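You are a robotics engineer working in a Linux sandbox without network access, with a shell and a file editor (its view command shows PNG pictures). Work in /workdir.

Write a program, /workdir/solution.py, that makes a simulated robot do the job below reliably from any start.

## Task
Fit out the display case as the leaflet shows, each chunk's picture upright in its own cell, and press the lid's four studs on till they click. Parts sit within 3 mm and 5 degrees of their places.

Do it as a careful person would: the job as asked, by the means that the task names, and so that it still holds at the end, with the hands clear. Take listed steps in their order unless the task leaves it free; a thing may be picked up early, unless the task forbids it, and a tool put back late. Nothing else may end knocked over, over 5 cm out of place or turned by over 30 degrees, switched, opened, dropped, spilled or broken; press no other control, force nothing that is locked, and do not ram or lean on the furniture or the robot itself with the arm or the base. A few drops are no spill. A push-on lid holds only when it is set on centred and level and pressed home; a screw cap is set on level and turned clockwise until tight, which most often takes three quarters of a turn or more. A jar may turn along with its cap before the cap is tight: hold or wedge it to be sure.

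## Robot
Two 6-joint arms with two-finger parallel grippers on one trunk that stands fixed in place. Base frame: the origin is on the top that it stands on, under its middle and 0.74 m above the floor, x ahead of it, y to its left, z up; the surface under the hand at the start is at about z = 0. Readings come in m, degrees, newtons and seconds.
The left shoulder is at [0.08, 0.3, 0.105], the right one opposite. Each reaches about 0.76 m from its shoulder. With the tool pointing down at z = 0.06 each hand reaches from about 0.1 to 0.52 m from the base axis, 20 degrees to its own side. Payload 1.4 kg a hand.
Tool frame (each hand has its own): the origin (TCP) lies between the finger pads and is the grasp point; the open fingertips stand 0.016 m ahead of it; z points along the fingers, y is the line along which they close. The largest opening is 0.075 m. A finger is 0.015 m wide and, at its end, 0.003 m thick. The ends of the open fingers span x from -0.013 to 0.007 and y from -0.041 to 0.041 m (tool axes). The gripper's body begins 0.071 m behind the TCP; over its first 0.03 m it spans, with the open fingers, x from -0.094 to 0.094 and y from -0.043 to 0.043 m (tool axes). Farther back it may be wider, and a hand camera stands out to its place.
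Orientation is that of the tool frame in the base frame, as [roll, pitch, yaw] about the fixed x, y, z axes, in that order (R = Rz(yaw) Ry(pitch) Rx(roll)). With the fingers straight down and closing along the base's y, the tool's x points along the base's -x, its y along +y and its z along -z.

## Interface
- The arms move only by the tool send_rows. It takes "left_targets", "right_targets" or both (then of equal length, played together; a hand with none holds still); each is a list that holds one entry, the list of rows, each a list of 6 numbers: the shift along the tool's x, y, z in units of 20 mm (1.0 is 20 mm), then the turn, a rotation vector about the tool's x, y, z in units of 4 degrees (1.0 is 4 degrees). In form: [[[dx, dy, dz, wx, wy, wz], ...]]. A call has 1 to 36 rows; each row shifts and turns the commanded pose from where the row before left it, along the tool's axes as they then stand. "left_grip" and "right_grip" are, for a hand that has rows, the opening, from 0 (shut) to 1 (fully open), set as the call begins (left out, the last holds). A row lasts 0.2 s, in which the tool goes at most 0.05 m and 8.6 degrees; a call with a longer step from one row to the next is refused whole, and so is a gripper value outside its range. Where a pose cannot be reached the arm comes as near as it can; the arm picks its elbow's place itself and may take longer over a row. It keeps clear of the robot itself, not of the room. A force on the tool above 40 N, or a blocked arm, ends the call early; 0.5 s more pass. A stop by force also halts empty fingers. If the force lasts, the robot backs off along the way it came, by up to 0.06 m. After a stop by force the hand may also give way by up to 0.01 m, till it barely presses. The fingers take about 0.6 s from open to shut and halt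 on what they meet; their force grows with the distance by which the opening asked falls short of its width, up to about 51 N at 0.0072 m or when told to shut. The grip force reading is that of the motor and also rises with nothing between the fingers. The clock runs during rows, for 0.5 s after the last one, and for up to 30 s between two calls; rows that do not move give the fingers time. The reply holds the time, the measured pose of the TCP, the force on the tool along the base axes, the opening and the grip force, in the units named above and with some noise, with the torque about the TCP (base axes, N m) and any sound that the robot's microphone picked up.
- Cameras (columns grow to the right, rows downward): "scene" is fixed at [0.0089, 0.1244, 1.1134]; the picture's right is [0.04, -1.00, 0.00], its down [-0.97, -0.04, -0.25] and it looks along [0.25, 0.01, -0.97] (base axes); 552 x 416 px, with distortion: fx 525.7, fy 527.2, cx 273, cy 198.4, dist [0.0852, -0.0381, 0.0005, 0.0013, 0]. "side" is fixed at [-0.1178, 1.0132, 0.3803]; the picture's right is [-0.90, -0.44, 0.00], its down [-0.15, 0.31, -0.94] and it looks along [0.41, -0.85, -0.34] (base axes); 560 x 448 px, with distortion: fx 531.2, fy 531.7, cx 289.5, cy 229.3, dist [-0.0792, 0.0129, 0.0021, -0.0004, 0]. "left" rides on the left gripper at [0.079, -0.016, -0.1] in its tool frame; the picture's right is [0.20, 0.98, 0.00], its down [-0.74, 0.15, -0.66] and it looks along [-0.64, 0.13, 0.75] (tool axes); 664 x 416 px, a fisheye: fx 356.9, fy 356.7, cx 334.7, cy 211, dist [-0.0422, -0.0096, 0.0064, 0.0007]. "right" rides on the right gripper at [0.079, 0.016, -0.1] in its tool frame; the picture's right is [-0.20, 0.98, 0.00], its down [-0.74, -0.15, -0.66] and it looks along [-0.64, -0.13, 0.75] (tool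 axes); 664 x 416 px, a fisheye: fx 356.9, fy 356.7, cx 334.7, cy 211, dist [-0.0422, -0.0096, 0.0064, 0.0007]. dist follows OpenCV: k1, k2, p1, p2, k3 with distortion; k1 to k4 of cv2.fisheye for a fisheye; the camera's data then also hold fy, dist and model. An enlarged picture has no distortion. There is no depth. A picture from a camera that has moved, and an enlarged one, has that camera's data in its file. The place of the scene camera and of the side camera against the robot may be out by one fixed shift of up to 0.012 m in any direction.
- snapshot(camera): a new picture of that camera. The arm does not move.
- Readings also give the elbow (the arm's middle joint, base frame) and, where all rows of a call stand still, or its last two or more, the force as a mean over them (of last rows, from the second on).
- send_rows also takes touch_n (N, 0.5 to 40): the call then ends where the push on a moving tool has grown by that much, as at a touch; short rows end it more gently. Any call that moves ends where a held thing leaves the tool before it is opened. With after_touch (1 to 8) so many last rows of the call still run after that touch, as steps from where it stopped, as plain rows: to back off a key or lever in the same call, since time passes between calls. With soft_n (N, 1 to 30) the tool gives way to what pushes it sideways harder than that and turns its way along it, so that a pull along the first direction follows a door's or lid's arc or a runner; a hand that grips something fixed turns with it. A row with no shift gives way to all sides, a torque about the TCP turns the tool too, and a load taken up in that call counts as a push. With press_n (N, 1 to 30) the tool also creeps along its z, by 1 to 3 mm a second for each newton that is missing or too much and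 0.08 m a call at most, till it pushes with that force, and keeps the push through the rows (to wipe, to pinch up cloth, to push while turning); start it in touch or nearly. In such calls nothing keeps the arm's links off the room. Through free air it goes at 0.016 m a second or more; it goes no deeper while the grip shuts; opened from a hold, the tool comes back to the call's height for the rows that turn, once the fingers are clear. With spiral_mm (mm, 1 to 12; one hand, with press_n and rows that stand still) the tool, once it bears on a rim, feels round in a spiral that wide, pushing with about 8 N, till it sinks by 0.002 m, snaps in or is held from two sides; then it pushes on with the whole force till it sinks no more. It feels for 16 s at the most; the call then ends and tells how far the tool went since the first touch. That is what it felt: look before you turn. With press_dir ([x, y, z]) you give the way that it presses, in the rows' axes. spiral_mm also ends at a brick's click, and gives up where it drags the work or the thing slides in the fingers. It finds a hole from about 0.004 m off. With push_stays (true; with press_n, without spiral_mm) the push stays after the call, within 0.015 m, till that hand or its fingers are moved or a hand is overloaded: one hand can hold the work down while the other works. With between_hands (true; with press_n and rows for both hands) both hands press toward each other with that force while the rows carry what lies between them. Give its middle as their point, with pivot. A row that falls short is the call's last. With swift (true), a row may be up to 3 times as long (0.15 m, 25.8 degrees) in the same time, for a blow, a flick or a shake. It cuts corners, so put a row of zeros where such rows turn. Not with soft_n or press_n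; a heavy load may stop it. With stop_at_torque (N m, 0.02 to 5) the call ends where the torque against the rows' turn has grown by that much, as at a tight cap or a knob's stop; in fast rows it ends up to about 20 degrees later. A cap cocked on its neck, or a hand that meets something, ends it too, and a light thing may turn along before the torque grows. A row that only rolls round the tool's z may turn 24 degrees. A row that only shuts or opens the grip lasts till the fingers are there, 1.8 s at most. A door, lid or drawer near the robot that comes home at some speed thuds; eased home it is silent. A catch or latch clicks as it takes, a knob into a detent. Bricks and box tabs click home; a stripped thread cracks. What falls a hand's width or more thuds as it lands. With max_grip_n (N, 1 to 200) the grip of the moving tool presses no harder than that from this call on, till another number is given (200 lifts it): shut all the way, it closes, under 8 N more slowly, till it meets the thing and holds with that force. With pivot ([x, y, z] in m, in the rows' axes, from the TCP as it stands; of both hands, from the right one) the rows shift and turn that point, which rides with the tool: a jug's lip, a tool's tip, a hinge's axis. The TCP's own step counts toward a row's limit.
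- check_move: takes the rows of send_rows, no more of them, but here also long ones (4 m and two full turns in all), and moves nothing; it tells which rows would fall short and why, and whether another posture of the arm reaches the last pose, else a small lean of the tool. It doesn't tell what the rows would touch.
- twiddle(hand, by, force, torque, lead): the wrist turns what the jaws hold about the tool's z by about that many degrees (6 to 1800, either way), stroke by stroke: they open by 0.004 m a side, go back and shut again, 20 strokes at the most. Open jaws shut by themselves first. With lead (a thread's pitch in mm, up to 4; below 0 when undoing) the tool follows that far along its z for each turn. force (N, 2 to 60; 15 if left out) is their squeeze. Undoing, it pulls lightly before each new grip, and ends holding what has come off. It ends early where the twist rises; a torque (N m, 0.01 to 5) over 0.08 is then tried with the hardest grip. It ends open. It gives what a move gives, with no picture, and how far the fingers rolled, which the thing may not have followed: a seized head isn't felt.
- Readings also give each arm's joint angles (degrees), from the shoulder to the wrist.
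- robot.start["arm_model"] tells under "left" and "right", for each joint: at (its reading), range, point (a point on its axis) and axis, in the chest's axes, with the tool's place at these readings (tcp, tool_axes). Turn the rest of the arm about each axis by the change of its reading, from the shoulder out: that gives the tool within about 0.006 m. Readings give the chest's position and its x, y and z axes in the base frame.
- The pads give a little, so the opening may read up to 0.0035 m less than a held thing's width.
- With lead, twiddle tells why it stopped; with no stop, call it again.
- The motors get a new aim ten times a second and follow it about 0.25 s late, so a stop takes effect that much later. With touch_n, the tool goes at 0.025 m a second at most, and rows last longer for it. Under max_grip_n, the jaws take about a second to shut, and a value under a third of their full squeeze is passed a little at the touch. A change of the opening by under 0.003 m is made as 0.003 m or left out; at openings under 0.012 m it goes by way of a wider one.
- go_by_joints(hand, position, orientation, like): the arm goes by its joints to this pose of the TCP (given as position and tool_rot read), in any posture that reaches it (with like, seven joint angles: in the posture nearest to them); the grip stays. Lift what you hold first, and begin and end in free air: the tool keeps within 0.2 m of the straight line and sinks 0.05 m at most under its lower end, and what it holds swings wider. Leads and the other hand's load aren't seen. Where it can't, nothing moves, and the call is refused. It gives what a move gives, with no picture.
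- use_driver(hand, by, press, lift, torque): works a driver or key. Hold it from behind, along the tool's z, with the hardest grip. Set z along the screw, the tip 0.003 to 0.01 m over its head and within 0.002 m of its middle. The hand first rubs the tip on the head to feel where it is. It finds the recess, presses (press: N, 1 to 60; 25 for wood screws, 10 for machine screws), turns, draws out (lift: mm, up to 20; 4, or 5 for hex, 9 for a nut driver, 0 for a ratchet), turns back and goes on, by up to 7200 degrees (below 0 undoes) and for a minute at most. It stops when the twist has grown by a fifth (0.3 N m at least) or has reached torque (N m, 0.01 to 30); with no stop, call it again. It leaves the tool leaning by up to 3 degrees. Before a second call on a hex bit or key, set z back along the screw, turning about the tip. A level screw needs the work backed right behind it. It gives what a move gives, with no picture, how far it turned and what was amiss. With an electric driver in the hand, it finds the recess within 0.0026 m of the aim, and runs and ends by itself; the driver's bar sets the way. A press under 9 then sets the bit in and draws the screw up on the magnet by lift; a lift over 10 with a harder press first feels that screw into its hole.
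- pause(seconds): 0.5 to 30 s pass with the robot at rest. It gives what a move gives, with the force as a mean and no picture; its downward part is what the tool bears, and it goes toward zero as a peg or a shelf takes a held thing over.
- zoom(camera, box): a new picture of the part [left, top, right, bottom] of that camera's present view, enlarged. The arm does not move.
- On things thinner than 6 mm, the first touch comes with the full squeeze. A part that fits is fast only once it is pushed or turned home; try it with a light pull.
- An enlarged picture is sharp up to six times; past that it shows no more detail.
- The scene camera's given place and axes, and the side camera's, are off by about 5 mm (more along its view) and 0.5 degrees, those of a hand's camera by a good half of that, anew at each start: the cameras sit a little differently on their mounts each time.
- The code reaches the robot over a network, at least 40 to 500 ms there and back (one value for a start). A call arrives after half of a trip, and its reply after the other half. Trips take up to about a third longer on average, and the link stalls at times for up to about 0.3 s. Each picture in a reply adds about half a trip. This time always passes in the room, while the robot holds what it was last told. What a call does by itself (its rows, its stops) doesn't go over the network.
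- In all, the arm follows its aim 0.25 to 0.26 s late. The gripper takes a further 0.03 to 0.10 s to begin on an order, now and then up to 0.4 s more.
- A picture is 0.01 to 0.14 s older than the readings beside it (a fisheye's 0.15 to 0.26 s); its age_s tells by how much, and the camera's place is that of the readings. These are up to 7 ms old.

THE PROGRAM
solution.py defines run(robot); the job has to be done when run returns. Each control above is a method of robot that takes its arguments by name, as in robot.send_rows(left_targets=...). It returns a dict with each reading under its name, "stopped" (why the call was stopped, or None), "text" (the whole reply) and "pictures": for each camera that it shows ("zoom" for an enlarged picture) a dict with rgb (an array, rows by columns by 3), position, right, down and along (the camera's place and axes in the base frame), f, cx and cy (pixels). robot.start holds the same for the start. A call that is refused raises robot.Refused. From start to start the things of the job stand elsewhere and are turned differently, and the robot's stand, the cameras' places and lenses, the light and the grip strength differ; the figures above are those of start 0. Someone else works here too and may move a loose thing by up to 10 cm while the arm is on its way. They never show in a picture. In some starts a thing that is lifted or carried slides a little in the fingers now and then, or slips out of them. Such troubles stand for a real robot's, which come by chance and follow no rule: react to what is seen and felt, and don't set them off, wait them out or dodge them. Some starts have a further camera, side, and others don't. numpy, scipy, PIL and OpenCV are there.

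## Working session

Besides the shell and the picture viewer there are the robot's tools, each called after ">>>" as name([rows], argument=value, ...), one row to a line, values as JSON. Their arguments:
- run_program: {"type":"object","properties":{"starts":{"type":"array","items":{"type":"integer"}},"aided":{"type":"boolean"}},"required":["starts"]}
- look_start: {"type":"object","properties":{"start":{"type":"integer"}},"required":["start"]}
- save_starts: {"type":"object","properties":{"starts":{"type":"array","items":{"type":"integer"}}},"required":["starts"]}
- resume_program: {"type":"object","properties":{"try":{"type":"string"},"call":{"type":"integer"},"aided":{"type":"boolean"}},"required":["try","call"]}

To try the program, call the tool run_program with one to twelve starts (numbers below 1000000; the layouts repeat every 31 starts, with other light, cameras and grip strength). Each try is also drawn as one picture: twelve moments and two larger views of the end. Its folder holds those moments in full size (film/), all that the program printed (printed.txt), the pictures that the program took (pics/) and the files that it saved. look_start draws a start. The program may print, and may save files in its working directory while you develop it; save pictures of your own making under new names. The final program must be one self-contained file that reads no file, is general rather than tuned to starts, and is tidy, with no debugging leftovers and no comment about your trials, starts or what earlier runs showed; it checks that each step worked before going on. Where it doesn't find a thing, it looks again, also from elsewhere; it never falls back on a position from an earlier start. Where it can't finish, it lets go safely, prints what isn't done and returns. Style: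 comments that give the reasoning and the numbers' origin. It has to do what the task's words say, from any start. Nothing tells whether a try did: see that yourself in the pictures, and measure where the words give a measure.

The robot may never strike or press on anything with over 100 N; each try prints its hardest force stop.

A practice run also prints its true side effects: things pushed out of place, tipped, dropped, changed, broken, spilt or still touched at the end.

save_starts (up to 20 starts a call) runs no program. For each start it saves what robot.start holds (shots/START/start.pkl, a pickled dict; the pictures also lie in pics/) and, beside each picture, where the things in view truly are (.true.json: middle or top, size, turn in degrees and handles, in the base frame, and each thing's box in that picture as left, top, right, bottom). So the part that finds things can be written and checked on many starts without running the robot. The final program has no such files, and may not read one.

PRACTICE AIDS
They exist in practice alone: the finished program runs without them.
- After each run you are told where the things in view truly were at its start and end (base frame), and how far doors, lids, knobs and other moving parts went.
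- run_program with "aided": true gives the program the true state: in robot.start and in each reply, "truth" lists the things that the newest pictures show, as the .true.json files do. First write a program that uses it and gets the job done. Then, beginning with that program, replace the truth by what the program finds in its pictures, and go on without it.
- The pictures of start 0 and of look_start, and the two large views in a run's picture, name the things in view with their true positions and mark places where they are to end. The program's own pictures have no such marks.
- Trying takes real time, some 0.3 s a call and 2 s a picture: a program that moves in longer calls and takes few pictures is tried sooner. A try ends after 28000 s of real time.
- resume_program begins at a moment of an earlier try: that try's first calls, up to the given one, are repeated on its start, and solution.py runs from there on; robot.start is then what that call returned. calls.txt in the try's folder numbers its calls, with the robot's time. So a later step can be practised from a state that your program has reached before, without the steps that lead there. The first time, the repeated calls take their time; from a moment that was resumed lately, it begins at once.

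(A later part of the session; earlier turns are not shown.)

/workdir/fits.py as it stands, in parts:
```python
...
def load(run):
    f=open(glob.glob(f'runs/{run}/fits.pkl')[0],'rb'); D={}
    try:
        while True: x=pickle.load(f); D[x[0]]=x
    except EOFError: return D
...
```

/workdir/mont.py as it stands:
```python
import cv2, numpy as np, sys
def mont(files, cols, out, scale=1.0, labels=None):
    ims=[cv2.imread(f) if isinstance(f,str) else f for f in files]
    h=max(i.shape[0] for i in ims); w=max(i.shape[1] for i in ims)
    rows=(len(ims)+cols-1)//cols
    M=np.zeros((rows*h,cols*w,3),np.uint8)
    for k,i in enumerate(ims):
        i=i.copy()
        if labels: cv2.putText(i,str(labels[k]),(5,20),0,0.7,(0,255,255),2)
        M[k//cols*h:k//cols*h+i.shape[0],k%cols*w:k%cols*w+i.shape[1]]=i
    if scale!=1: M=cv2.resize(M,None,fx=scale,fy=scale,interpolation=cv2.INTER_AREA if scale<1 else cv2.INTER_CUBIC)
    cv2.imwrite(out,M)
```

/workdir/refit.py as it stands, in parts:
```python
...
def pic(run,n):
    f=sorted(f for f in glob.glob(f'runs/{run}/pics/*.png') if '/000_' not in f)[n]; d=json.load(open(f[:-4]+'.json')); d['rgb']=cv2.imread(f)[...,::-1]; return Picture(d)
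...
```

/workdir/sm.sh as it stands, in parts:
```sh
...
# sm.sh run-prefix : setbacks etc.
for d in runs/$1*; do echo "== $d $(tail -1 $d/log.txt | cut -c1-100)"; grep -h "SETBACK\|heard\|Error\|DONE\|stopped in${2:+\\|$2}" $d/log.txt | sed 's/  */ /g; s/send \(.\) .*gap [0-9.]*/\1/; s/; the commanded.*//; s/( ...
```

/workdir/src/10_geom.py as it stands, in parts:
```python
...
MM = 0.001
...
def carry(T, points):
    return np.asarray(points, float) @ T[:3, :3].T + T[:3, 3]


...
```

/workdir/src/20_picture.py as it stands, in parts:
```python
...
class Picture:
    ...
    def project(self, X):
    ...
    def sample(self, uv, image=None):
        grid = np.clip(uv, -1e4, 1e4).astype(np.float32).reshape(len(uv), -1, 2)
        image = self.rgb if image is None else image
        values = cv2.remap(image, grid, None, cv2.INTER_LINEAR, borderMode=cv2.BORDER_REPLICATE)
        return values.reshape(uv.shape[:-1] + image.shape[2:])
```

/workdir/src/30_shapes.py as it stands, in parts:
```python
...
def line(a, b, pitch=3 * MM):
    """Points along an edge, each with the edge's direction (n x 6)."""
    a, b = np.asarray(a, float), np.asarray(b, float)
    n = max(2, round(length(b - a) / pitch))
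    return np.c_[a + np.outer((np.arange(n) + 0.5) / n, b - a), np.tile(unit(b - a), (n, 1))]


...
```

```bash
cd /workdir && for s in 1 3 9 10; do echo == $s; grep -n "line up\|after wiggle\|in hand long\|SETBACK\|LEFT long\|plan long" runs/020_start$s/log.txt | sed 's/  */ /g' | cut -c1-140 | head -32; done
```

```text
== 1
30: 177 24 plan long divider at [0.27 0.55 0. ] cost 0.00 direct 0.00 left tilt 0 None
48: 199 35 in hand long divider [ 17.01 0.08 26.35 179.7 -0.09 -0.67]
52: 204 37 in hand long divider [ 17.31 0.09 26.1 179.7 -0.17 -1.38]
53: 204 37 line up [ 1.17 0.72 35.11 -0.33 -0.77 -0.28] 1.5499186540798071
57: 208 39 in hand long divider [ 17.6 0.07 25.84 179.69 -0.2 -1.73]
58: 208 39 line up [ 0.67 -0.29 33.87 0.13 -0.15 0.04] 0.6687068286719278
63: 220 42 in hand long divider [ 18.42 -0.07 26.46 179.62 -0.45 0.47]
64: 220 42 after wiggle [ 0.46 0.38 15.66 -0.43 1.58 0.06]
68: 231 44 in hand long divider [ 18.34 -0.12 26.46 179.59 -0.56 1.62]
69: 231 44 after wiggle [ 0.98 0.43 15.84 -0.67 2.1 0.14]
74: 239 47 in hand long divider [ 18.16 -0.1 26.37 179.52 -0.58 2.51]
75: 239 47 line up [-0.9 -0.76 35.3 -0.29 1.11 0.13] 1.0726431475987153
79: 245 49 in hand long divider [ 18.06 -0.08 26.24 179.47 -0.6 3.01]
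80: 245 49 line up [-0.71 -1. 34. -0.11 0.21 -0.22] 1.53206257527005
84: 250 51 in hand long divider [ 18. -0.07 26.14 179.43 -0.59 3.46]
85: 250 51 line up [-0.7 -1.29 34.54 -0.32 0.33 0. ] 1.2944152851499828
90: 264 54 in hand long divider [ 18.08 -0.12 26.59 179.36 -0.7 5.06]
91: 264 54 after wiggle [ 0.71 0.45 16.84 -0.41 1.37 0.2 ]
95: 277 56 in hand long divider [ 17.9 -0.12 26.74 179.31 -0.77 6.11]
96: 277 56 after wiggle [ 1.63 0. 16.87 -0.64 1.74 0.38]
101: 285 59 in hand long divider [ 17.75 -0.11 26.54 179.21 -0.78 7.24]
102: 285 59 line up [-1.13 -0.83 35.82 -0.01 1.1 -0.25] 1.4401929074072441
106: 290 61 in hand long divider [ 17.53 -0.09 26.54 179.17 -0.77 7.72]
107: 290 61 line up [-1.17 -0.09 33.89 -0.03 0.58 0.03] 1.176389558389751
112: 304 64 in hand long divider [ 17.64 -0.16 27.18 179.08 -0.96 8.99]
113: 304 64 after wiggle [ 2.28 0.47 17.3 -0.62 0.28 0.31]
117: 315 66 in hand long divider [ 17.38 -0.22 27.38 179.05 -1.1 9.85]
118: 315 66 after wiggle [ 3.35 -0.27 16.62 -0.75 0.31 0.55]
120: 317 67 SETBACK#1 the long divider did not go down into its seat @ install place slot_in
125: 329 70 in hand long divider [ 16.19 -0.07 28.46 178.97 -0.9 11.31]
129: 335 72 in hand long divider [ 15.47 0. 29.12 178.9 -0.78 12.23]
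130: 335 72 line up [-1.26 0.8 33.01 0.18 0.81 0.67] 2.405166537381321
== 3
42: 194 24 plan long divider at [0.35 0.52 0. ] cost 0.03 direct 0.03 left tilt 0 None
58: 220 35 in hand long divider [ 17.16 -0.01 26.2 179.95 0.02 -1. ]
62: 225 37 in hand long divider [ 17.41 -0.05 26.05 179.93 0.06 -1.61]
63: 225 37 line up [-0.02 -0.6 34.32 -0.41 -0.77 -0.4 ] 1.542787614760756
67: 230 39 in hand long divider [ 17.51 -0.05 26.1 179.91 0.02 -2.1 ]
68: 230 39 line up [ 0.24 -0.34 35.11 -0.02 -0.41 -0.13] 0.6443193423286823
73: 245 42 in hand long divider [ 17.69 -0.12 27.25 179.87 -0.26 -0.25]
74: 245 42 after wiggle [ 0.07 0.36 15.94 -0.11 1.03 0.17]
78: 256 44 in hand long divider [ 17.3 -0.13 27.69 179.86 -0.38 0.96]
79: 256 44 after wiggle [-0.28 0.21 15.62 -0.11 1.67 0.21]
84: 264 47 in hand long divider [ 16.85 -0.13 27.91 179.86 -0.46 1.92]
85: 264 47 line up [-1.08 -1.22 35.68 0.02 0.55 0.08] 1.4291056948931973
89: 269 49 in hand long divider [ 16.59 -0.1 28.06 179.84 -0.48 2.3 ]
90: 269 49 line up [-0.43 -0.18 34.05 -0.08 0.38 0.08] 0.43865920092944766
95: 284 52 in hand long divider [ 16.39 -0.14 28.9 179.83 -0.6 3.57]
96: 284 52 after wiggle [-0.18 0.18 15.15 -0.3 0.64 0.11]
100: 297 54 in hand long divider [ 16.06 -0.13 29.32 179.83 -0.68 4.15]
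101: 297 54 after wiggle [ 0.2 0.07 14.92 0.01 0.78 0.13]
106: 306 57 in hand long divider [ 15.62 -0.07 29.51 179.81 -0.67 5.22]
107: 306 57 line up [-0.25 -0.81 34.84 -0.28 0.86 -0.03] 0.8875574515452237
112: 320 60 in hand long divider [ 15.57 -0.08 29.88 179.74 -0.74 6.45]
113: 320 60 after wiggle [-0.53 1.52 15.44 0.11 0.4 0.34]
117: 332 62 in hand long divider [ 15.4 -0.09 29.88 179.71 -0.78 7.27]
118: 332 62 after wiggle [-0.53 1.36 15.47 0.02 0.82 0.16]
120: 334 63 SETBACK#1 the long divider did not go down into its seat @ install place slot_in
125: 340 66 in hand long divider [ 14.98 -0.03 30.09 179.63 -0.73 8.33]
129: 346 68 in hand long divider [ 14.77 -0.02 30.13 179.62 -0.69 8.85]
130: 346 68 line up [ 0.22 0.11 33.55 -0.22 0.19 0.08] 0.4045705255872902
135: 360 71 in hand long divider [ 14.64 -0.05 30.5 179.56 -0.76 10.09]
136: 360 71 after wiggle [-0.06 0.1 15. 0.18 0.56 0.12]
140: 371 73 in hand long divider [ 14.47 -0.1 30.6 179.53 -0.82 11.1 ]
141: 371 73 after wiggle [-0.1 0.07 15.04 0.39 0.9 0.17]
== 9
32: 175 24 plan long divider at [0.35 0.53 0. ] cost 0.00 direct 0.00 left tilt 0 None
46: 192 33 in hand long divider [ 17.54 0.12 27.24 179.74 0.07 -0.19]
50: 196 35 in hand long divider [ 17.64 0.14 27.19 179.66 0.06 -0.43]
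51: 196 35 line up [ 0.3 0.02 33.61 0.13 0.09 0.26] 0.6675540140821268
56: 207 38 in hand long divider [ 17.43 0.08 28.48 179.6 -0.4 1.55]
57: 207 38 after wiggle [ 0.37 -0.35 16.01 0.11 1.11 0.43]
61: 215 40 in hand long divider [ 17.11 0.06 28.97 179.57 -0.64 2.85]
62: 215 40 after wiggle [ 0.39 -0.22 14.63 0.3 1.74 0.53]
67: 221 43 in hand long divider [ 16.81 0.12 29.22 179.51 -0.61 3.74]
68: 221 43 line up [-0.88 -0.22 35.07 -0.27 0.55 0.05] 0.889825906736863
73: 234 46 in hand long divider [ 16.52 0.1 29.74 179.49 -0.86 4.81]
74: 234 46 after wiggle [-1.63 0.61 14.73 0.2 1.14 0.33]
78: 247 48 in hand long divider [ 16.34 0.12 30. 179.47 -0.97 5.37]
79: 247 48 after wiggle [-0.72 0.59 14.45 0.31 1.19 0.48]
84: 255 51 in hand long divider [ 16.1 0.18 30.24 179.44 -0.89 5.81]
85: 255 51 line up [-0.52 -0.75 33.93 -0.08 0.47 -0.14] 1.081123017226144
89: 261 53 in hand long divider [ 15.89 0.21 30.38 179.42 -0.83 6.18]
90: 261 53 line up [-0.52 0.03 34.09 -0.13 0.31 -0.15] 0.5303300983190706
95: 276 56 in hand long divider [ 15.82 0.18 30.54 179.4 -0.91 6.76]
96: 276 56 after wiggle [-0.25 1.21 16.14 0.44 0.43 0.03]
100: 289 58 in hand long divider [ 15.65 0.13 30.85 179.42 -1.06 7.57]
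101: 289 58 after wiggle [ 0.91 1.83 14.52 0.55 0.43 0.08]
103: 292 59 SETBACK#1 the long divider did not go down into its seat @ install place slot_in
108: 297 62 in hand long divider [ 15.29 0.18 31.16 179.36 -0.99 8.32]
112: 303 64 in hand long divider [ 15. 0.22 31.34 179.33 -0.93 8.87]
113: 303 64 line up [-0.56 0.2 33.8 0.18 0.51 -0.23] 0.7492556946819615
118: 315 67 in hand long divider [ 15.01 0.2 31.31 179.33 -0.97 9.17]
119: 315 67 after wiggle [-1.31 0.32 15.54 0.03 0.47 0.18]
123: 327 69 in hand long divider [ 15. 0.17 31.43 179.35 -1.06 9.44]
124: 327 69 after wiggle [-1.39 0.14 14.4 0.26 0.55 0.1 ]
129: 333 72 in hand long divider [ 14.75 0.23 31.66 179.3 -0.97 9.94]
130: 333 72 line up [-0.2 -0.58 34.44 0.08 0.24 0.04] 0.7126659094905513
== 10
34: 186 24 plan long divider at [0.31 0.47 0. ] cost 0.00 direct 0.00 left tilt 0 None
49: 203 34 in hand long divider [ 17.09 0.11 26.35 179.81 0.1 -0.19]
53: 208 36 in hand long divider [ 17.02 0.12 26.39 179.76 0.1 -0.11]
54: 208 36 line up [-0.15 0.42 34.47 0.1 0.43 -0.14] 0.7475762766971042
59: 220 39 in hand long divider [ 17.01 0.01 27.9 179.78 -0.29 1.6 ]
60: 220 39 after wiggle [ 2.17 0.18 13.71 -0.19 0.55 0.23]
64: 232 41 in hand long divider [ 16.72 0.03 28.47 179.75 -0.44 2.36]
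65: 232 41 after wiggle [ 1.62 0.39 13.61 -0.15 0.88 0.36]
70: 240 44 in hand long divider [ 16.54 0.09 28.72 179.71 -0.47 2.62]
71: 240 44 line up [-1.96 -0.51 34.84 -0.34 0.71 0.2 ] 1.9826055247946783
75: 247 46 in hand long divider [ 16.46 0.12 28.83 179.7 -0.47 2.88]
76: 247 46 line up [-1.82 -0.4 33.21 -0.08 0.51 0.03] 1.8280252523527885
80: 253 48 in hand long divider [ 16.28 0.14 29. 179.69 -0.47 3.01]
81: 253 48 line up [-1.37 -0.42 33.39 -0.2 0.55 -0.04] 1.3832505810292273
86: 270 51 in hand long divider [ 16.25 0.14 29.19 179.69 -0.55 3.59]
87: 270 51 after wiggle [-1.92 -0.17 15.49 -0.05 0.42 -0.01]
91: 284 53 in hand long divider [ 16.12 0.12 29.45 179.71 -0.57 4.12]
92: 284 53 after wiggle [-2.71 0.1 13.74 -0.05 0.87 0.04]
97: 293 56 in hand long divider [ 15.98 0.14 29.54 179.69 -0.53 4.52]
98: 293 56 line up [-1.12 -0.66 34.87 -0.32 0.29 0.03] 1.1224553284239491
102: 299 58 in hand long divider [ 15.82 0.15 29.61 179.68 -0.48 4.87]
103: 299 58 line up [-0.93 -0.73 33.52 -0.12 0.39 0.04] 0.9391049624480896
108: 314 61 in hand long divider [ 15.78 0.11 29.95 179.68 -0.54 5.59]
109: 314 61 after wiggle [ 1.13 -0.12 13.82 -0.06 0.39 -0.16]
113: 327 63 in hand long divider [ 15.62 0.1 30.09 179.66 -0.6 6.23]
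114: 327 63 after wiggle [ 1.18 -0.37 13.71 -0.17 0.34 -0.23]
116: 329 64 SETBACK#1 the long divider did not go down into its seat @ install place slot_in
121: 334 67 in hand long divider [ 15.35 0.13 30.21 179.62 -0.54 7.14]
125: 341 69 in hand long divider [ 15.13 0.15 30.3 179.59 -0.5 7.69]
126: 341 69 line up [-0.88 -1.23 33.67 -0.2 0.37 0.06] 1.3695226495362582
130: 348 71 in hand long divider [ 14.95 0.16 30.29 179.57 -0.46 8.23]
131: 348 71 line up [-1.22 -0.72 33.82 -0.27 0.51 -0. ] 1.22750921279427
```

```bash
cd /workdir && cat exp/trace.py exp/e5.py; cat fits.py
```

```text
import pickle, time, os
np.set_printoptions(precision=2, suppress=True, linewidth=250)
U_=np.r_[[MM]*3,[DEG]*3]
_st={'n':0,'t0':time.time(),'calls':0,'pics':[]}
def log(*a):
    with open('log.txt','a') as f: print('%4d %3d'%(time.time()-_st['t0'],_st['calls']),*a,file=f)
def trace(kind,*a):
    if kind=='send':
        side,n,opt,r=a; _st['calls']+=1; _st['truth']=r.get('truth',_st.get('truth'))
        extra=[l for l in r['text'].split('\n') if not l.startswith(('left_','right_','clock','chest','left joints','right joints'))]
        log('  send',side[0],n,{k:(round(v,2) if isinstance(v,float) else v) for k,v in opt.items() if k!='press_dir'},np.array(r[side+'_position'])/MM,'F',r.get(side+'_mean force',r[side+'_contact_force']),'gap',r[side+'_finger_gap'],r['stopped'] or '',*extra)
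    elif kind=='overview':
        job,m=a; d=dict(m.__dict__); d['rgb']=np.clip(m.rgb,0,255).astype('uint8')
        pickle.dump({'start':job.robot.start,'q':[x.q for x in job.arms],'mos':d,'mat':job.mat},open('over.pkl','wb'))
    elif kind=='setback':
        dump(a[1])
        import traceback; log('SETBACK#%d'%_st['dumps'],a[0],'@',' '.join(f.name for f in traceback.extract_tb(__import__('sys').exc_info()[2])[1:]))
    elif kind=='left':
        job,part,seat=a; t=''
        c=tr('disp'); key=part.name[:5] if part not in job.studs+[job.lid] else 'press' if part in job.studs else 'clear'
        key='red' if key.startswith('red') else key
        if c and tr(key):
            C=standing(*c[0][0][:2],c[0][1]*DEG)@inverse(job.case.T)@part.site.T@seat; b=min(tr(key),key=lambda x:length(x[0]-C[:3,3]))
            t='TRUE %s yaw %.0f tilt %s'%((carry(inverse(C),b[0])/MM).round(1),(b[1]-yaw_of(C)/DEG+90)%180-90,b[2])
        log('LEFT',part.name,(as_six(inverse(seat)@inverse(part.site.T)@part.T)/U_).round(1),'max %.1f'%(np.abs(job.off_seat(part,seat)).max()/MM),t)
    elif kind=='measured':
        job,thing,cam,fit,doubt=a; arm=cam.parent
        if arm in job.arms:
            with open('meas.pkl','ab') as f: pickle.dump(dict(n=_st['n'],name=thing.name,side=arm.side,q=arm.q,load=arm.load and arm.load.name,held=job.hand_of(thing) is arm,parent=getattr(thing.parent,'name',None),G=fit.T,info=fit.information,pull=fit.pull,guess=inverse(cam.T)@thing.T,doubt=doubt,T=thing.T,cam=cam.local,err=arm.error.copy(),truth=_st.get('truth'),share=fit.share,F=arm.reply[arm.side+'_contact_force']),f)
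    elif kind=='picture':
        _st['calls']+=1; a[0].n=len(_st['pics']); _st['pics'].append(0)
    elif kind=='fit':
        thing,pics,guess,cov,fit,others=a; _st['n']+=1
        log('  fit#%d'%_st['n'],thing.name,pics[0].camera,len(pics),'share %.2f n %d'%(fit.share,fit.count),'d',as_six(inverse(guess)@fit.T)/U_,'sd',np.sqrt(np.diag(fit.cov))/U_)
        ims=[]
        for pic in pics:
            im=np.ascontiguousarray((255*(np.clip(pic.rgb[...,::-1],0,255)/255)**0.75).astype('uint8'))
            for T,col in ((guess,(0,0,255)),(fit.T,(0,255,255))):
                if isinstance(thing.shape,Chunk): X=np.vstack([circle(.0135,.019,30),line((-.007,-.0106,.019),(.007,-.0106,.019),2*MM)[:,:3]])
                else: X=thing.shape.outline(pic,T,others)[0] if T is fit.T else thing.shape.corners
                for uv in pic.project(carry(T,X)): cv2.circle(im,tuple(np.int32(np.clip(uv,-1e4,1e4)*16)),9,col,-1,cv2.LINE_AA,4)
            if pic.width>700:
                c=np.clip(pic.project(fit.T[:3,3]).astype(int)-[300,220],0,[pic.width-600,pic.height-440]); im=im[c[1]:c[1]+440,c[0]:c[0]+600]
            ims.append(cv2.imencode('.jpg',im,[1,88])[1])
        with open('fits.pkl','ab') as f: pickle.dump((_st['n'],thing.name,ims,[getattr(p,'n',0) if p.width<700 else -1 for p in pics],guess,fit.T,cov,[({k:getattr(getattr(s,'knob',s),k) for k in ('faces','materials','middle','radius')} if s is not LID else None,T) for s,T in others if length(carry(T,s.middle)-fit.T[:3,3])<s.radius+thing.shape.radius+.15],fit.share),f)
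    else: log(kind,*a)
def dump(job):
    M=job.belief.members; idx=lambda m: None if m is None else -1 if m is job.belief else M.index(m)
    S=[{k:(idx(v) if k in('parent','load') else v) for k,v in m.__dict__.items() if k in('parent','load','local','error','q','gap','known','fitted','command','reading')} for m in M]
    _st['dumps']=_st.get('dumps',0)+1
    pickle.dump({'S':S,'cov':job.belief.cov,'mat':job.mat,'truth':_st.get('truth')},open('state%d.pkl'%_st['dumps'],'wb'))
def tr(name): return [(t['centre'],t['yaw'],t['tilt']) for t in _st['truth'] or [] if t['name'].startswith(name)]
import traceback
def run(robot):
    try: Job(robot).work(); log('DONE')
    except Exception: log(traceback.format_exc())
import sys,pickle,cv2,glob
from mont import mont
def load(run):
    f=open(glob.glob(f'runs/{run}/fits.pkl')[0],'rb'); D={}
    try:
        while True: x=pickle.load(f); D[x[0]]=x
    except EOFError: return D
if __name__=='__main__':
    ims=[];lab=[];H=330; cols=3
    for a in sys.argv[1:]:
        if a.startswith('H'): H=int(a[1:])
        elif a.startswith('C'): cols=int(a[1:])
        elif '_' in a: D=load(a); r=a.split('start')[1]
        else:
            for j in D[int(a)][2]:
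                i=cv2.imdecode(j,1); ims.append(cv2.resize(i,(i.shape[1]*H//i.shape[0],H),interpolation=cv2.INTER_AREA)); lab.append(f'{r} #{a} '+D[int(a)][1])
    mont(ims,min(cols,len(ims)),'v/a.png',1,lab)
```

```bash
cd /workdir && sed -n 55,75p runs/020_start3/log.txt | sed 's/  */ /g' | cut -c1-200; grep -n "LEFT long" runs/0*/log.txt | cut -c1-160; grep -c "after wiggle" runs/01[5-9]*/log.txt
```

```text
 218 34 send l 35 {} [307.8 168.1 108.2] F [1.47, -1.01, 0.27] gap 0.0054 
 220 35 fit#42 case left 1 share 0.75 n 280 d [ 1.75 0.16 -5.45 0.19 1.37 0.05] sd [0.92 0.15 0.4 0.48 0.29 0.12]
 220 35 fit#43 long divider left 1 share 0.82 n 54 d [-0.34 0.02 0.03 -0.16 -0.42 0.01] sd [0.88 0.15 1.16 0.26 1.05 0.19]
 220 35 in hand long divider [ 17.16 -0.01 26.2 179.95 0.02 -1. ]
 224 36 send l 16 {} [313.8 170.8 63.7] F [-0.7, 0.0, -0.5] gap 0.0054 
 225 37 fit#44 case left 1 share 0.77 n 257 d [ 0.63 -0.34 -0.57 -0.19 0.58 0.21] sd [1.21 0.09 0.23 0.41 0.19 0.1 ]
 225 37 fit#45 long divider left 1 share 0.82 n 55 d [ 0.23 0.07 0.16 -0.08 -0.33 -0.04] sd [0.87 0.14 1.09 0.24 1.11 0.19]
 225 37 in hand long divider [ 17.41 -0.05 26.05 179.93 0.06 -1.61]
 225 37 line up [-0.02 -0.6 34.32 -0.41 -0.77 -0.4 ] 1.542787614760756
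 228 38 send l 14 {} [314.1 170.9 64.8] F [-1.4, 0.7, -0.4] gap 0.0054 
 230 39 fit#46 case left 1 share 0.77 n 258 d [-0.46 -0.32 -0.33 -0.09 0.34 -0.03] sd [1.08 0.09 0.22 0.37 0.18 0.1 ]
 230 39 fit#47 long divider left 1 share 0.81 n 54 d [ 0.1 -0.01 -0.11 -0.07 -0.43 0.06] sd [0.86 0.14 1.04 0.23 1.15 0.19]
 230 39 in hand long divider [ 17.51 -0.05 26.1 179.91 0.02 -2.1 ]
 230 39 line up [ 0.24 -0.34 35.11 -0.02 -0.41 -0.13] 0.6443193423286823
 232 40 send l 4 {} [313.7 170.8 59.7] F [-0.09, 0.07, 0.33] gap 0.0054 
 243 41 send l 33 {'press_n': 5} [313.8 170.9 46.7] F [0.88, 0.85, 4.57] gap 0.0054 
 245 42 fit#48 case left 1 share 0.81 n 257 d [-0.11 -0.88 -0.38 -0.03 0.14 -0.01] sd [1.36 0.08 0.18 0.33 0.16 0.1 ]
 245 42 fit#49 long divider left 1 share 0.79 n 51 d [-0.05 0.08 -1.46 -0.21 1.58 0.26] sd [0.86 0.13 1.07 0.23 1.22 0.19]
 245 42 in hand long divider [ 17.69 -0.12 27.25 179.87 -0.26 -0.25]
 245 42 after wiggle [ 0.07 0.36 15.94 -0.11 1.03 0.17]
 255 43 send l 33 {'press_n': 5} [313.8 170.6 46.7] F [-0.1, 0.25, 4.85] gap 0.0051 
runs/019_start1/log.txt:138: 262  79 LEFT long divider [ 2.7 -0.7 -3.4 -0.3 -1.   0.2] max 5.7 TRUE [ 0.   0.  14.5] yaw 0 tilt 0
runs/019_start5/log.txt:72: 250  53 LEFT long divider [ 1.2  0.2 -2.1 -0.2 -0.5  0.1] max 3.3 TRUE [ 1.   1.  14.5] yaw 0 tilt 0
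runs/019_start7/log.txt:121: 238  64 LEFT long divider [ 0.5  0.5  2.  -0.5 -0.1 -0. ] max 2.3 TRUE [-0.  -0.  14.5] yaw 0 tilt 0
runs/020_start0/log.txt:236: 502 134 LEFT long divider [-1.3  0.1 -0.2 -0.1 -0.4  0. ] max 1.5 TRUE [ 0.   0.  14.5] yaw 0 tilt 0
runs/020_start1/log.txt:253: 560 134 LEFT long divider [ 1.4  0.   0.6 -0.8 -0.9  0.1] max 2.9 TRUE [ 1.1  0.9 14.5] yaw 0 tilt 0
runs/020_start11/log.txt:239: 587 128 LEFT long divider [-1.5 -0.3  0.6  0.   0.6  0.1] max 2.1 TRUE [ 0.   0.  14.5] yaw 0 tilt 0
runs/020_start2/log.txt:431: 858 225 LEFT long divider [-2.3 -0.3  1.4 -0.3  0.5  0. ] max 2.6 TRUE [ 0.   0.  14.5] yaw 0 tilt 0
runs/020_start3/log.txt:343: 790 174 LEFT long divider [ 1.8 -1.1 -0.5 -1.  -0.8 -0.1] max 2.5 TRUE [-0.  -0.  14.5] yaw 0 tilt 0
runs/020_start4/log.txt:156: 649  95 LEFT long divider [-1.3 -0.1 -0.8 -0.1  0.2  0. ] max 1.3 TRUE [-1.   0.  14.5] yaw 0 tilt 0
runs/020_start8/log.txt:67: 244  46 LEFT long divider [-1.6  0.1 -0.5 -0.2  0.3 -0.1] max 1.6 TRUE [-1.   0.  14.5] yaw 0 tilt 0
runs/015_start1/log.txt:0
runs/015_start5/log.txt:0
runs/016_start1/log.txt:0
runs/016_start7/log.txt:0
runs/017_start1/log.txt:0
runs/017_start7/log.txt:0
runs/018_start1/log.txt:1
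runs/018_start7/log.txt:0
runs/019_start1/log.txt:4
runs/019_start5/log.txt:5
runs/019_start7/log.txt:9
```

```bash
cd /workdir && python fits.py 020_start3 48 49 020_start9 36 37 H520 C2 && grep -n "after wiggle\|SETBACK" runs/020_start{3,8,4}/log.txt | sed 's/  */ /g' | cut -c1-120 | head -70
```

```text
runs/020_start3/log.txt:74: 245 42 after wiggle [ 0.07 0.36 15.94 -0.11 1.03 0.17]
runs/020_start3/log.txt:79: 256 44 after wiggle [-0.28 0.21 15.62 -0.11 1.67 0.21]
runs/020_start3/log.txt:96: 284 52 after wiggle [-0.18 0.18 15.15 -0.3 0.64 0.11]
runs/020_start3/log.txt:101: 297 54 after wiggle [ 0.2 0.07 14.92 0.01 0.78 0.13]
runs/020_start3/log.txt:113: 320 60 after wiggle [-0.53 1.52 15.44 0.11 0.4 0.34]
runs/020_start3/log.txt:118: 332 62 after wiggle [-0.53 1.36 15.47 0.02 0.82 0.16]
runs/020_start3/log.txt:120: 334 63 SETBACK#1 the long divider did not go down into its seat @ install place slot_in
runs/020_start3/log.txt:136: 360 71 after wiggle [-0.06 0.1 15. 0.18 0.56 0.12]
runs/020_start3/log.txt:141: 371 73 after wiggle [-0.1 0.07 15.04 0.39 0.9 0.17]
runs/020_start3/log.txt:158: 401 81 after wiggle [ 0.16 0.02 15.31 -0.32 0.75 0.21]
runs/020_start3/log.txt:163: 413 83 after wiggle [ 0.17 -0.09 15.29 -0.32 1.23 0.2 ]
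runs/020_start3/log.txt:175: 434 89 after wiggle [ 1.15 0.05 20.92 -0.3 0.34 0.29]
runs/020_start3/log.txt:180: 446 91 after wiggle [ 1.08 0.55 19.63 -0.25 1.01 0.17]
runs/020_start3/log.txt:182: 448 92 SETBACK#2 the long divider did not go down into its seat @ install place slot_in
runs/020_start3/log.txt:225: 540 118 after wiggle [-0.4 0.01 16.24 0.07 0.67 0.16]
runs/020_start3/log.txt:230: 553 120 after wiggle [-0.66 -0.1 15.75 -0.26 1.25 0.4 ]
runs/020_start3/log.txt:252: 598 130 after wiggle [ 1.99 -0.09 15.18 -0.35 0.36 0.32]
runs/020_start3/log.txt:257: 611 132 after wiggle [ 2.86 -0.19 14.69 -0.36 0.88 0.35]
runs/020_start3/log.txt:269: 636 138 after wiggle [ 0.57 0.29 15.47 -0.34 0.04 0.17]
runs/020_start3/log.txt:274: 650 140 after wiggle [ 1.5 -0.34 14.31 -0.33 0.24 0.35]
runs/020_start3/log.txt:276: 653 141 SETBACK#3 the long divider did not go down into its seat @ install place slot_in
runs/020_start3/log.txt:292: 682 149 after wiggle [ 1. -0.16 14.33 0.02 0.21 0.23]
runs/020_start3/log.txt:297: 695 151 after wiggle [ 1.09 -0.49 14.23 0.01 0.56 0.41]
runs/020_start3/log.txt:319: 737 161 after wiggle [ 1.2 -0.12 15.52 -0.21 0.29 0.18]
runs/020_start3/log.txt:324: 751 163 after wiggle [ 0.41 -0.08 14.88 -0.06 0.96 0.24]
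runs/020_start3/log.txt:336: 778 169 after wiggle [ 2.94 -0.14 0.75 0.03 -1.88 0.2 ]
runs/020_start3/log.txt:381: 847 193 after wiggle [ 0.82 -0.62 0.49 -1.01 -0.08 0.07]
runs/020_start3/log.txt:417: 904 213 after wiggle [ 0.09 -0.05 0.68 -0.5 0.32 0.01]
runs/020_start3/log.txt:455: 965 234 after wiggle [ 1.7 -0.02 27.68 -0.17 0.21 -0.12]
runs/020_start3/log.txt:460: 977 236 after wiggle [ 2.25 0.09 28.15 -0.42 0.35 -0.25]
runs/020_start3/log.txt:477:1008 244 after wiggle [ 0.18 0.05 0.78 -0.81 0.16 -0.19]
runs/020_start3/log.txt:861:1525 471 after wiggle [-0.58 -0.91 -0.81 -0.36 0.07 -0.04]
runs/020_start8/log.txt:60: 233 41 after wiggle [-2.38 0.08 3.04 0.19 1.08 0.01]
runs/020_start8/log.txt:100: 289 62 after wiggle [ 0.45 -0.17 1.16 -0.3 -0.06 -0.12]
runs/020_start8/log.txt:144: 334 83 after wiggle [ 0.41 0.15 1.13 -0.25 -0.1 -0.13]
runs/020_start8/log.txt:185: 382 102 after wiggle [-0.62 0.22 -0.56 -0.19 -0.3 -0.01]
runs/020_start8/log.txt:570: 917 335 after wiggle [-0.62 -0.57 -0. -0.21 0.17 0.07]
runs/020_start4/log.txt:77: 484 57 after wiggle [ 0.11 -0.37 15.06 0.11 -1.4 0.06]
runs/020_start4/log.txt:82: 498 59 after wiggle [ 0.12 -0.58 14.75 -0.16 -1.73 0.23]
runs/020_start4/log.txt:99: 533 67 after wiggle [-1.12 -0.58 14.54 -0.18 -0.81 0.31]
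runs/020_start4/log.txt:104: 548 69 after wiggle [-2.76 -0.21 13.41 0.1 -0.71 0.45]
runs/020_start4/log.txt:121: 583 77 after wiggle [ 1.28 0.37 14.27 0.11 -0.89 0.27]
runs/020_start4/log.txt:126: 597 79 after wiggle [ 0.97 -0.08 14.15 -0.17 -1.14 0.21]
runs/020_start4/log.txt:128: 600 80 SETBACK#1 the long divider did not go down into its seat @ install place slot_in
runs/020_start4/log.txt:149: 638 90 after wiggle [-2.34 -0.07 -0.41 -0.25 1.27 0.21]
runs/020_start4/log.txt:188: 694 112 after wiggle [-0.15 0.1 0.22 0.57 0.12 -0.19]
runs/020_start4/log.txt:227: 753 134 after wiggle [ 0.13 0.02 1.22 0.34 -0.52 -0.06]
runs/020_start4/log.txt:271: 816 158 after wiggle [-0.2 0.15 -0.02 0.81 0.28 -0.09]
runs/020_start4/log.txt:291: 844 172 SETBACK#2 the red chunk cannot be fitted as it is held @ install place bring
runs/020_start4/log.txt:292: 844 172 SETBACK#3 the red chunk cannot be fitted as it is held @ install place bring
runs/020_start4/log.txt:711:1354 401 after wiggle [-0.6 -1.13 0.45 -0.23 -0.02 0.06]
runs/020_start4/log.txt:1027:1878 583 SETBACK#4 the stud 4 could not be lined up @ install place click_on line_up
```

View /workdir/v/a.png

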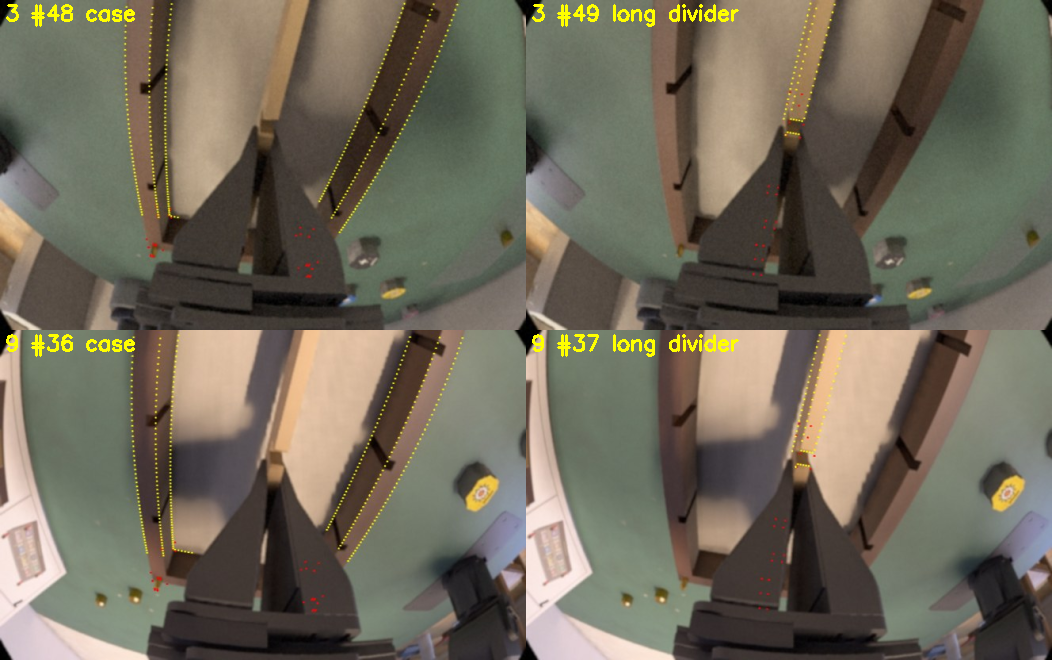

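```bash
cd /workdir && cat why.py refit.py dev.py | head -120; ls runs/020_start3 runs/020_start3/pics | head -40
```

```text
# why.py run n.. : found (green) / unfound (red) edge points of a refit
from refit import *
import dev
def why(run,n,L,re=True):
    x=L[n]; sh=shape_of(x[1]); f=refit(run,x); p=pic(run,x[3][-1]); T=f.T
    X,nm,st=sh.outline(p,T,others(x)); uv=p.project(carry(T,X)); o,w=find_steps(p,uv,nm,st,5)
    im=np.ascontiguousarray((255*(p.rgb[...,::-1]/255)**0.75).astype('uint8'))
    for a,b,oo,ww in zip(uv,nm,o,w):
        k=(ww*np.exp(-oo**2/8)).argmax(); ok=ww[k]>.25
        cv2.circle(im,tuple(np.int32((a+ok*oo[k]*b)*16)),14,(0,255,0) if ok and abs(oo[k])<1.2 else (0,255,255) if ok else (0,0,255),-1,cv2.LINE_AA,4)
    print(run,n,'%.2f'%f.share,int(f.count),(as_six(inverse(x[4])@f.T)/U).round(1))
    return cv2.resize(im,(664,416)) if im.shape[0]!=416 else im
if __name__=='__main__':
    ims=[]
    for a in sys.argv[1:]:
        if 'start' in a: run=a; L=load(a)
        else: ims.append(why(run,int(a),L))
    if len(ims)%2: ims.append(ims[0]*0)
    cv2.imwrite('v/a.png',np.vstack([np.hstack(ims[k:k+2]) for k in range(0,len(ims),2)]))
from dev import *
from fits import load
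def pic(run,n):
    f=sorted(f for f in glob.glob(f'runs/{run}/pics/*.png') if '/000_' not in f)[n]; d=json.load(open(f[:-4]+'.json')); d['rgb']=cv2.imread(f)[...,::-1]; return Picture(d)
def shape_of(name): return Chunk(name.split()[0]) if 'chunk' in name else {'case':case_shape([]),'lid':LID,'long':LONG_DIVIDER,'short':SHORT_DIVIDER,'stud':STUD,'pin':PIN,'leaflet':LEAFLET}.get(name.split()[0])
def others(x):
    L=[]
    for d,T in x[7]: s=Shape.__new__(Shape); s.__dict__=d or {}; L.append((s if d else LID,T))
    return L
def refit(run,x):
    L=others(x); return shape_of(x[1]).fit(pic(run,x[3][-1]),x[4],x[6]+spread(0.05*MM,0.02*DEG),lambda T:L)
import glob,pickle,sys,json,time
import numpy as np
np.set_printoptions(precision=4, suppress=True, linewidth=200)
def trace(*a): pass
for _f in sorted(glob.glob('/workdir/src/*.py')): exec(compile(open(_f).read(),_f,'exec'))
from mont import mont
U=U_=np.r_[[MM]*3,[DEG]*3]
def draw(pic,shape,T,others=(),z=2,im=None,col=None):
    if im is None: im=cv2.resize((255*(pic.rgb[...,::-1]/255)**0.75).astype('uint8'),None,fx=z,fy=z,interpolation=cv2.INTER_CUBIC)
    if isinstance(shape,Chunk): X=np.vstack([circle(.0135,.019,40),line((-.007,-.0106,.019),(.007,-.0106,.019),MM)[:,:3]]); st=np.ones((len(X),1))
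    else: X,n,st=shape.outline(pic,T,others)
    for uv,s in zip(pic.project(carry(T,X)),st):
        cv2.circle(im,tuple(np.int32(((uv+.5)*z-.5)*16)),12,col or ((0,255,255) if s.any() else (255,255,0)),-1,cv2.LINE_AA,4)
    return im
runs/020_start3:
calls.txt
film
film.png
fits.pkl
log.txt
meas.pkl
over.pkl
pics
printed.txt
solution.py
state1.pkl
state2.pkl
state3.pkl

runs/020_start3/pics:
000_left.json
000_left.png
000_right.json
000_right.png
000_scene.json
000_scene.png
000_side.json
000_side.png
001_scene.json
001_scene.png
002_zoom.json
002_zoom.png
003_zoom.json
003_zoom.png
004_zoom.json
004_zoom.png
005_zoom.json
005_zoom.png
006_zoom.json
006_zoom.png
007_zoom.json
007_zoom.png
008_zoom.json
008_zoom.png
```

```bash
cd /workdir && cat > g2.py <<'E'
from refit import *
rows=[]
for run in sys.argv[1:]:
    L=load(run)
    ns=[n for n in L if L[n][1]=='case' and L[n][3][0]>=0]
    sh=[n for n in ns if n+1 in L and L[n+1][1].startswith('short divider 1')]
    lg=[n for n in ns if n+1 in L and L[n+1][1].startswith('long')]
    for n in lg[:1]+sh[:1]:
        x=L[n]; p=pic(run,x[3][-1]); T=x[5]
        g=np.stack(np.broadcast_arrays(np.arange(-155,155,.25)[None],np.arange(80,-80,-.25)[:,None],35.5),-1)*MM
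        im=p.sample(p.project(carry(T,g))); im=np.ascontiguousarray((255*(np.clip(im,0,255)[...,::-1]/255)**0.6).astype('uint8'))
        for X in (-72,-64,-4,4,64,72,-133,133,-146,146):
            for y in (54,68,-54,-68): cv2.line(im,(int((X+155)*4),int((80-y)*4)-6),(int((X+155)*4),int((80-y)*4)+6),(0,255,255),1)
        for y in (59,64.5,72,-59,-64.5,-72):
            for X in (-80,-10,10,80): cv2.line(im,(int((X+155)*4)-6,int((80-y)*4)),(int((X+155)*4)+6,int((80-y)*4)),(0,255,255),1)
        rows.append(np.vstack([im[20:120],im[280:360],im[-120:-20]]))
cv2.imwrite('v/a.png',np.vstack(rows))
E
python g2.py 020_start3 020_start8
```

```text
(no output)
```

View /workdir/v/a.png

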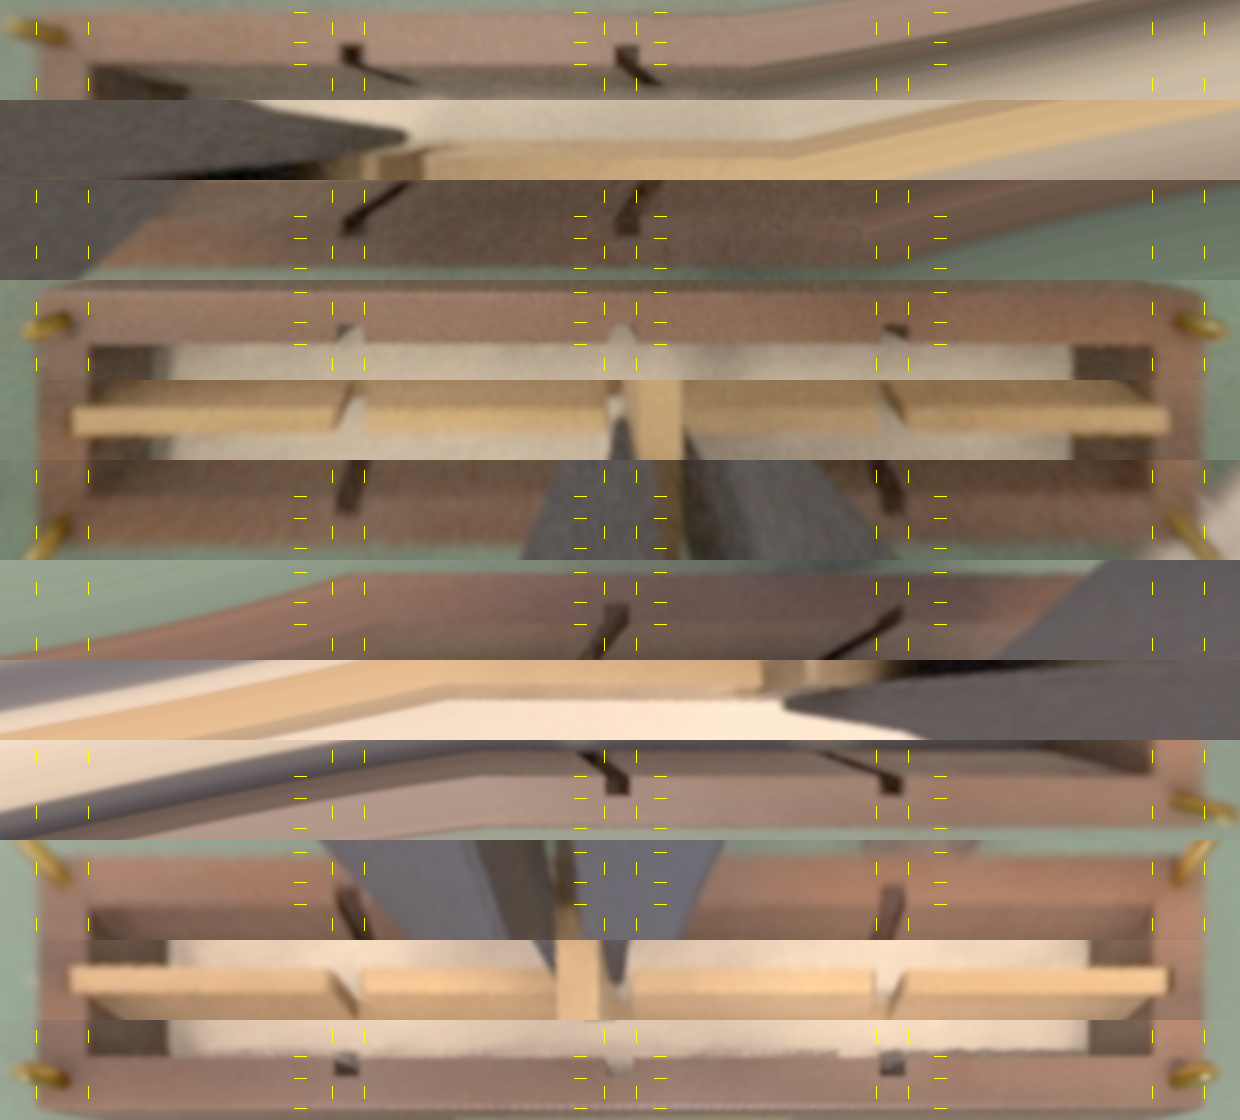

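```bash
cd /workdir && grep -n "left the tool" runs/*/log.txt | cut -c1-220; grep -B8 -A6 "left the tool" runs/020_start6/log.txt | sed 's/  */ /g' | cut -c1-200; tail -22 runs/020_start2/log.txt | cut -c1-160; grep -n "SETBACK" runs/020_start2/log.txt | cut -c1-140
```

```text
runs/018_start1/log.txt:81: 142  56   send l 11 {} [363.3 425.7  90.4] F [0.4, -0.5, -0.1] gap 0.0 stopped in row 8 (left hand): the held thing left the tool; the commanded pose is now the measured one stopped in row 8 (
runs/020_start6/log.txt:185: 497  98   send l 36 {} [264.6 444.9 136.7] F [0.1, 0.9, 1.3] gap 0.0 stopped in row 18 (left hand): the held thing left the tool; the commanded pose is now the measured one stopped in row 18 
 474 94 send l 33 {'press_n': 5} [237. 155.2 51. ] F [-0.74, 0.85, 3.35] gap 0.0051 
 476 95 fit#80 case left 1 share 0.88 n 246 d [ 0.21 -0.35 0.08 -0.04 -0.05 -0.23] sd [4.21 0.07 0.16 0.25 0.19 0.11]
 476 95 fit#81 long divider left 1 share 0.74 n 45 d [-0.41 -0.01 -0.36 0.05 0.52 0.04] sd [1.01 0.16 1.55 0.27 1.88 0.23]
 476 95 in hand long divider [ 11.8 0.01 33.2 178.37 -1.54 20.97]
 476 95 after wiggle [ 1.98 -0.46 13.22 -0.39 0.65 0.58]
 480 96 send l 5 {} [237. 153.9 68.4] F [-0.57, -0.1, -1.15] gap 0.0051 
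 480 96 SETBACK#2 the long divider did not go down into its seat @ install place slot_in
 484 97 send l 7 {} [238.6 151.4 113. ] F [-0.12, 0.7, -0.4] gap 0.0051 
 497 98 send l 36 {} [264.6 444.9 136.7] F [0.1, 0.9, 1.3] gap 0.0 stopped in row 18 (left hand): the held thing left the tool; the commanded pose is now the measured one stopped in row 18 (left hand)
 497 98 SETBACK#3 the left arm was held up @ set_aside put_down travel follow
 499 99 send l 12 {} [309.8 336.9 178.5] F [0.23, 0.71, 1.26] gap 0.0 
 500 100 Traceback (most recent call last):
 File "solution.py", line 2100, in run
 try: Job(robot).work(); log('DONE')
 ~~~~~~~~~~~~~~~^^
1208 397 SETBACK#12 the right arm was held up @ install place fetch take move follow
1208 397 plan green chunk at [ 0.14 -0.35  0.  ] cost 6.00 direct inf right tilt 20 [ 0.23 -0.35]
1209 398   send r 4 {'right_grip': 0.69} [ 124.9 -367.5  104. ] F [0.11, 0.4, 0.62] gap 0.0522 
1210 399   fit#278 green chunk right 1 share 0.86 n 2285 d [ 0.04 -0.02  0.07 -0.   -0.   -0.04] sd [0.12 0.12 0.63 0.31 0.31 0.34]
1210 400   send r 8 {} [ 124.9 -367.5  104. ] F [0.2, 0.1, 1.2] gap 0.0522  right hand out of reach, approached as far as the arm can: row 1 (row 1: the arm wou
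1210 400 SETBACK#13 the right arm was held up @ install place fetch take move follow
1211 400 plan green chunk at [ 0.14 -0.35  0.  ] cost 6.03 direct inf right tilt 20 [ 0.23 -0.35]
1212 401   send r 4 {'right_grip': 0.69} [ 124.9 -367.5  104. ] F [-0.21, 0.0, 0.57] gap 0.0522 
1212 402   fit#279 green chunk right 1 share 0.86 n 2285 d [ 0.04 -0.01  0.09 -0.   -0.   -0.04] sd [0.12 0.12 0.63 0.31 0.31 0.34]
1213 403   send r 8 {} [ 124.9 -367.5  104. ] F [-0.1, -0.3, 0.4] gap 0.0522  right hand out of reach, approached as far as the arm can: row 1 (row 1: the arm w
1213 403 SETBACK#14 the right arm was held up @ install place fetch take move follow
1213 403 Traceback (most recent call last):
  File "solution.py", line 2100, in run
    try: Job(robot).work(); log('DONE')
         ~~~~~~~~~~~~~~~^^
  File "solution.py", line 2043, in work
    self.persist(self.install, part)
    ~~~~~~~~~~~~^^^^^^^^^^^^^^^^^^^^
  File "solution.py", line 2037, in persist
    raise Setback(reason)
<run_path>.Setback: the right arm was held up

154: 382  84 SETBACK#1 the long divider did not go down into its seat @ install place slot_in
226: 531 117 SETBACK#2 the long divider did not go down into its seat @ install place slot_in
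305: 675 160 SETBACK#3 the long divider did not go down into its seat @ install place slot_in
387: 790 197 SETBACK#4 the long divider did not go down into its seat @ install place slot_in
700:1189 376 SETBACK#5 the right arm was held up @ install place fetch take move follow
705:1191 379 SETBACK#6 the right arm was held up @ install place fetch take move follow
710:1194 382 SETBACK#7 the right arm was held up @ install place fetch take move follow
715:1197 385 SETBACK#8 the right arm was held up @ install place fetch take move follow
720:1200 388 SETBACK#9 the right arm was held up @ install place fetch take move follow
725:1202 391 SETBACK#10 the right arm was held up @ install place fetch take move follow
730:1205 394 SETBACK#11 the right arm was held up @ install place fetch take move follow
735:1208 397 SETBACK#12 the right arm was held up @ install place fetch take move follow
740:1210 400 SETBACK#13 the right arm was held up @ install place fetch take move follow
745:1213 403 SETBACK#14 the right arm was held up @ install place fetch take move follow
```

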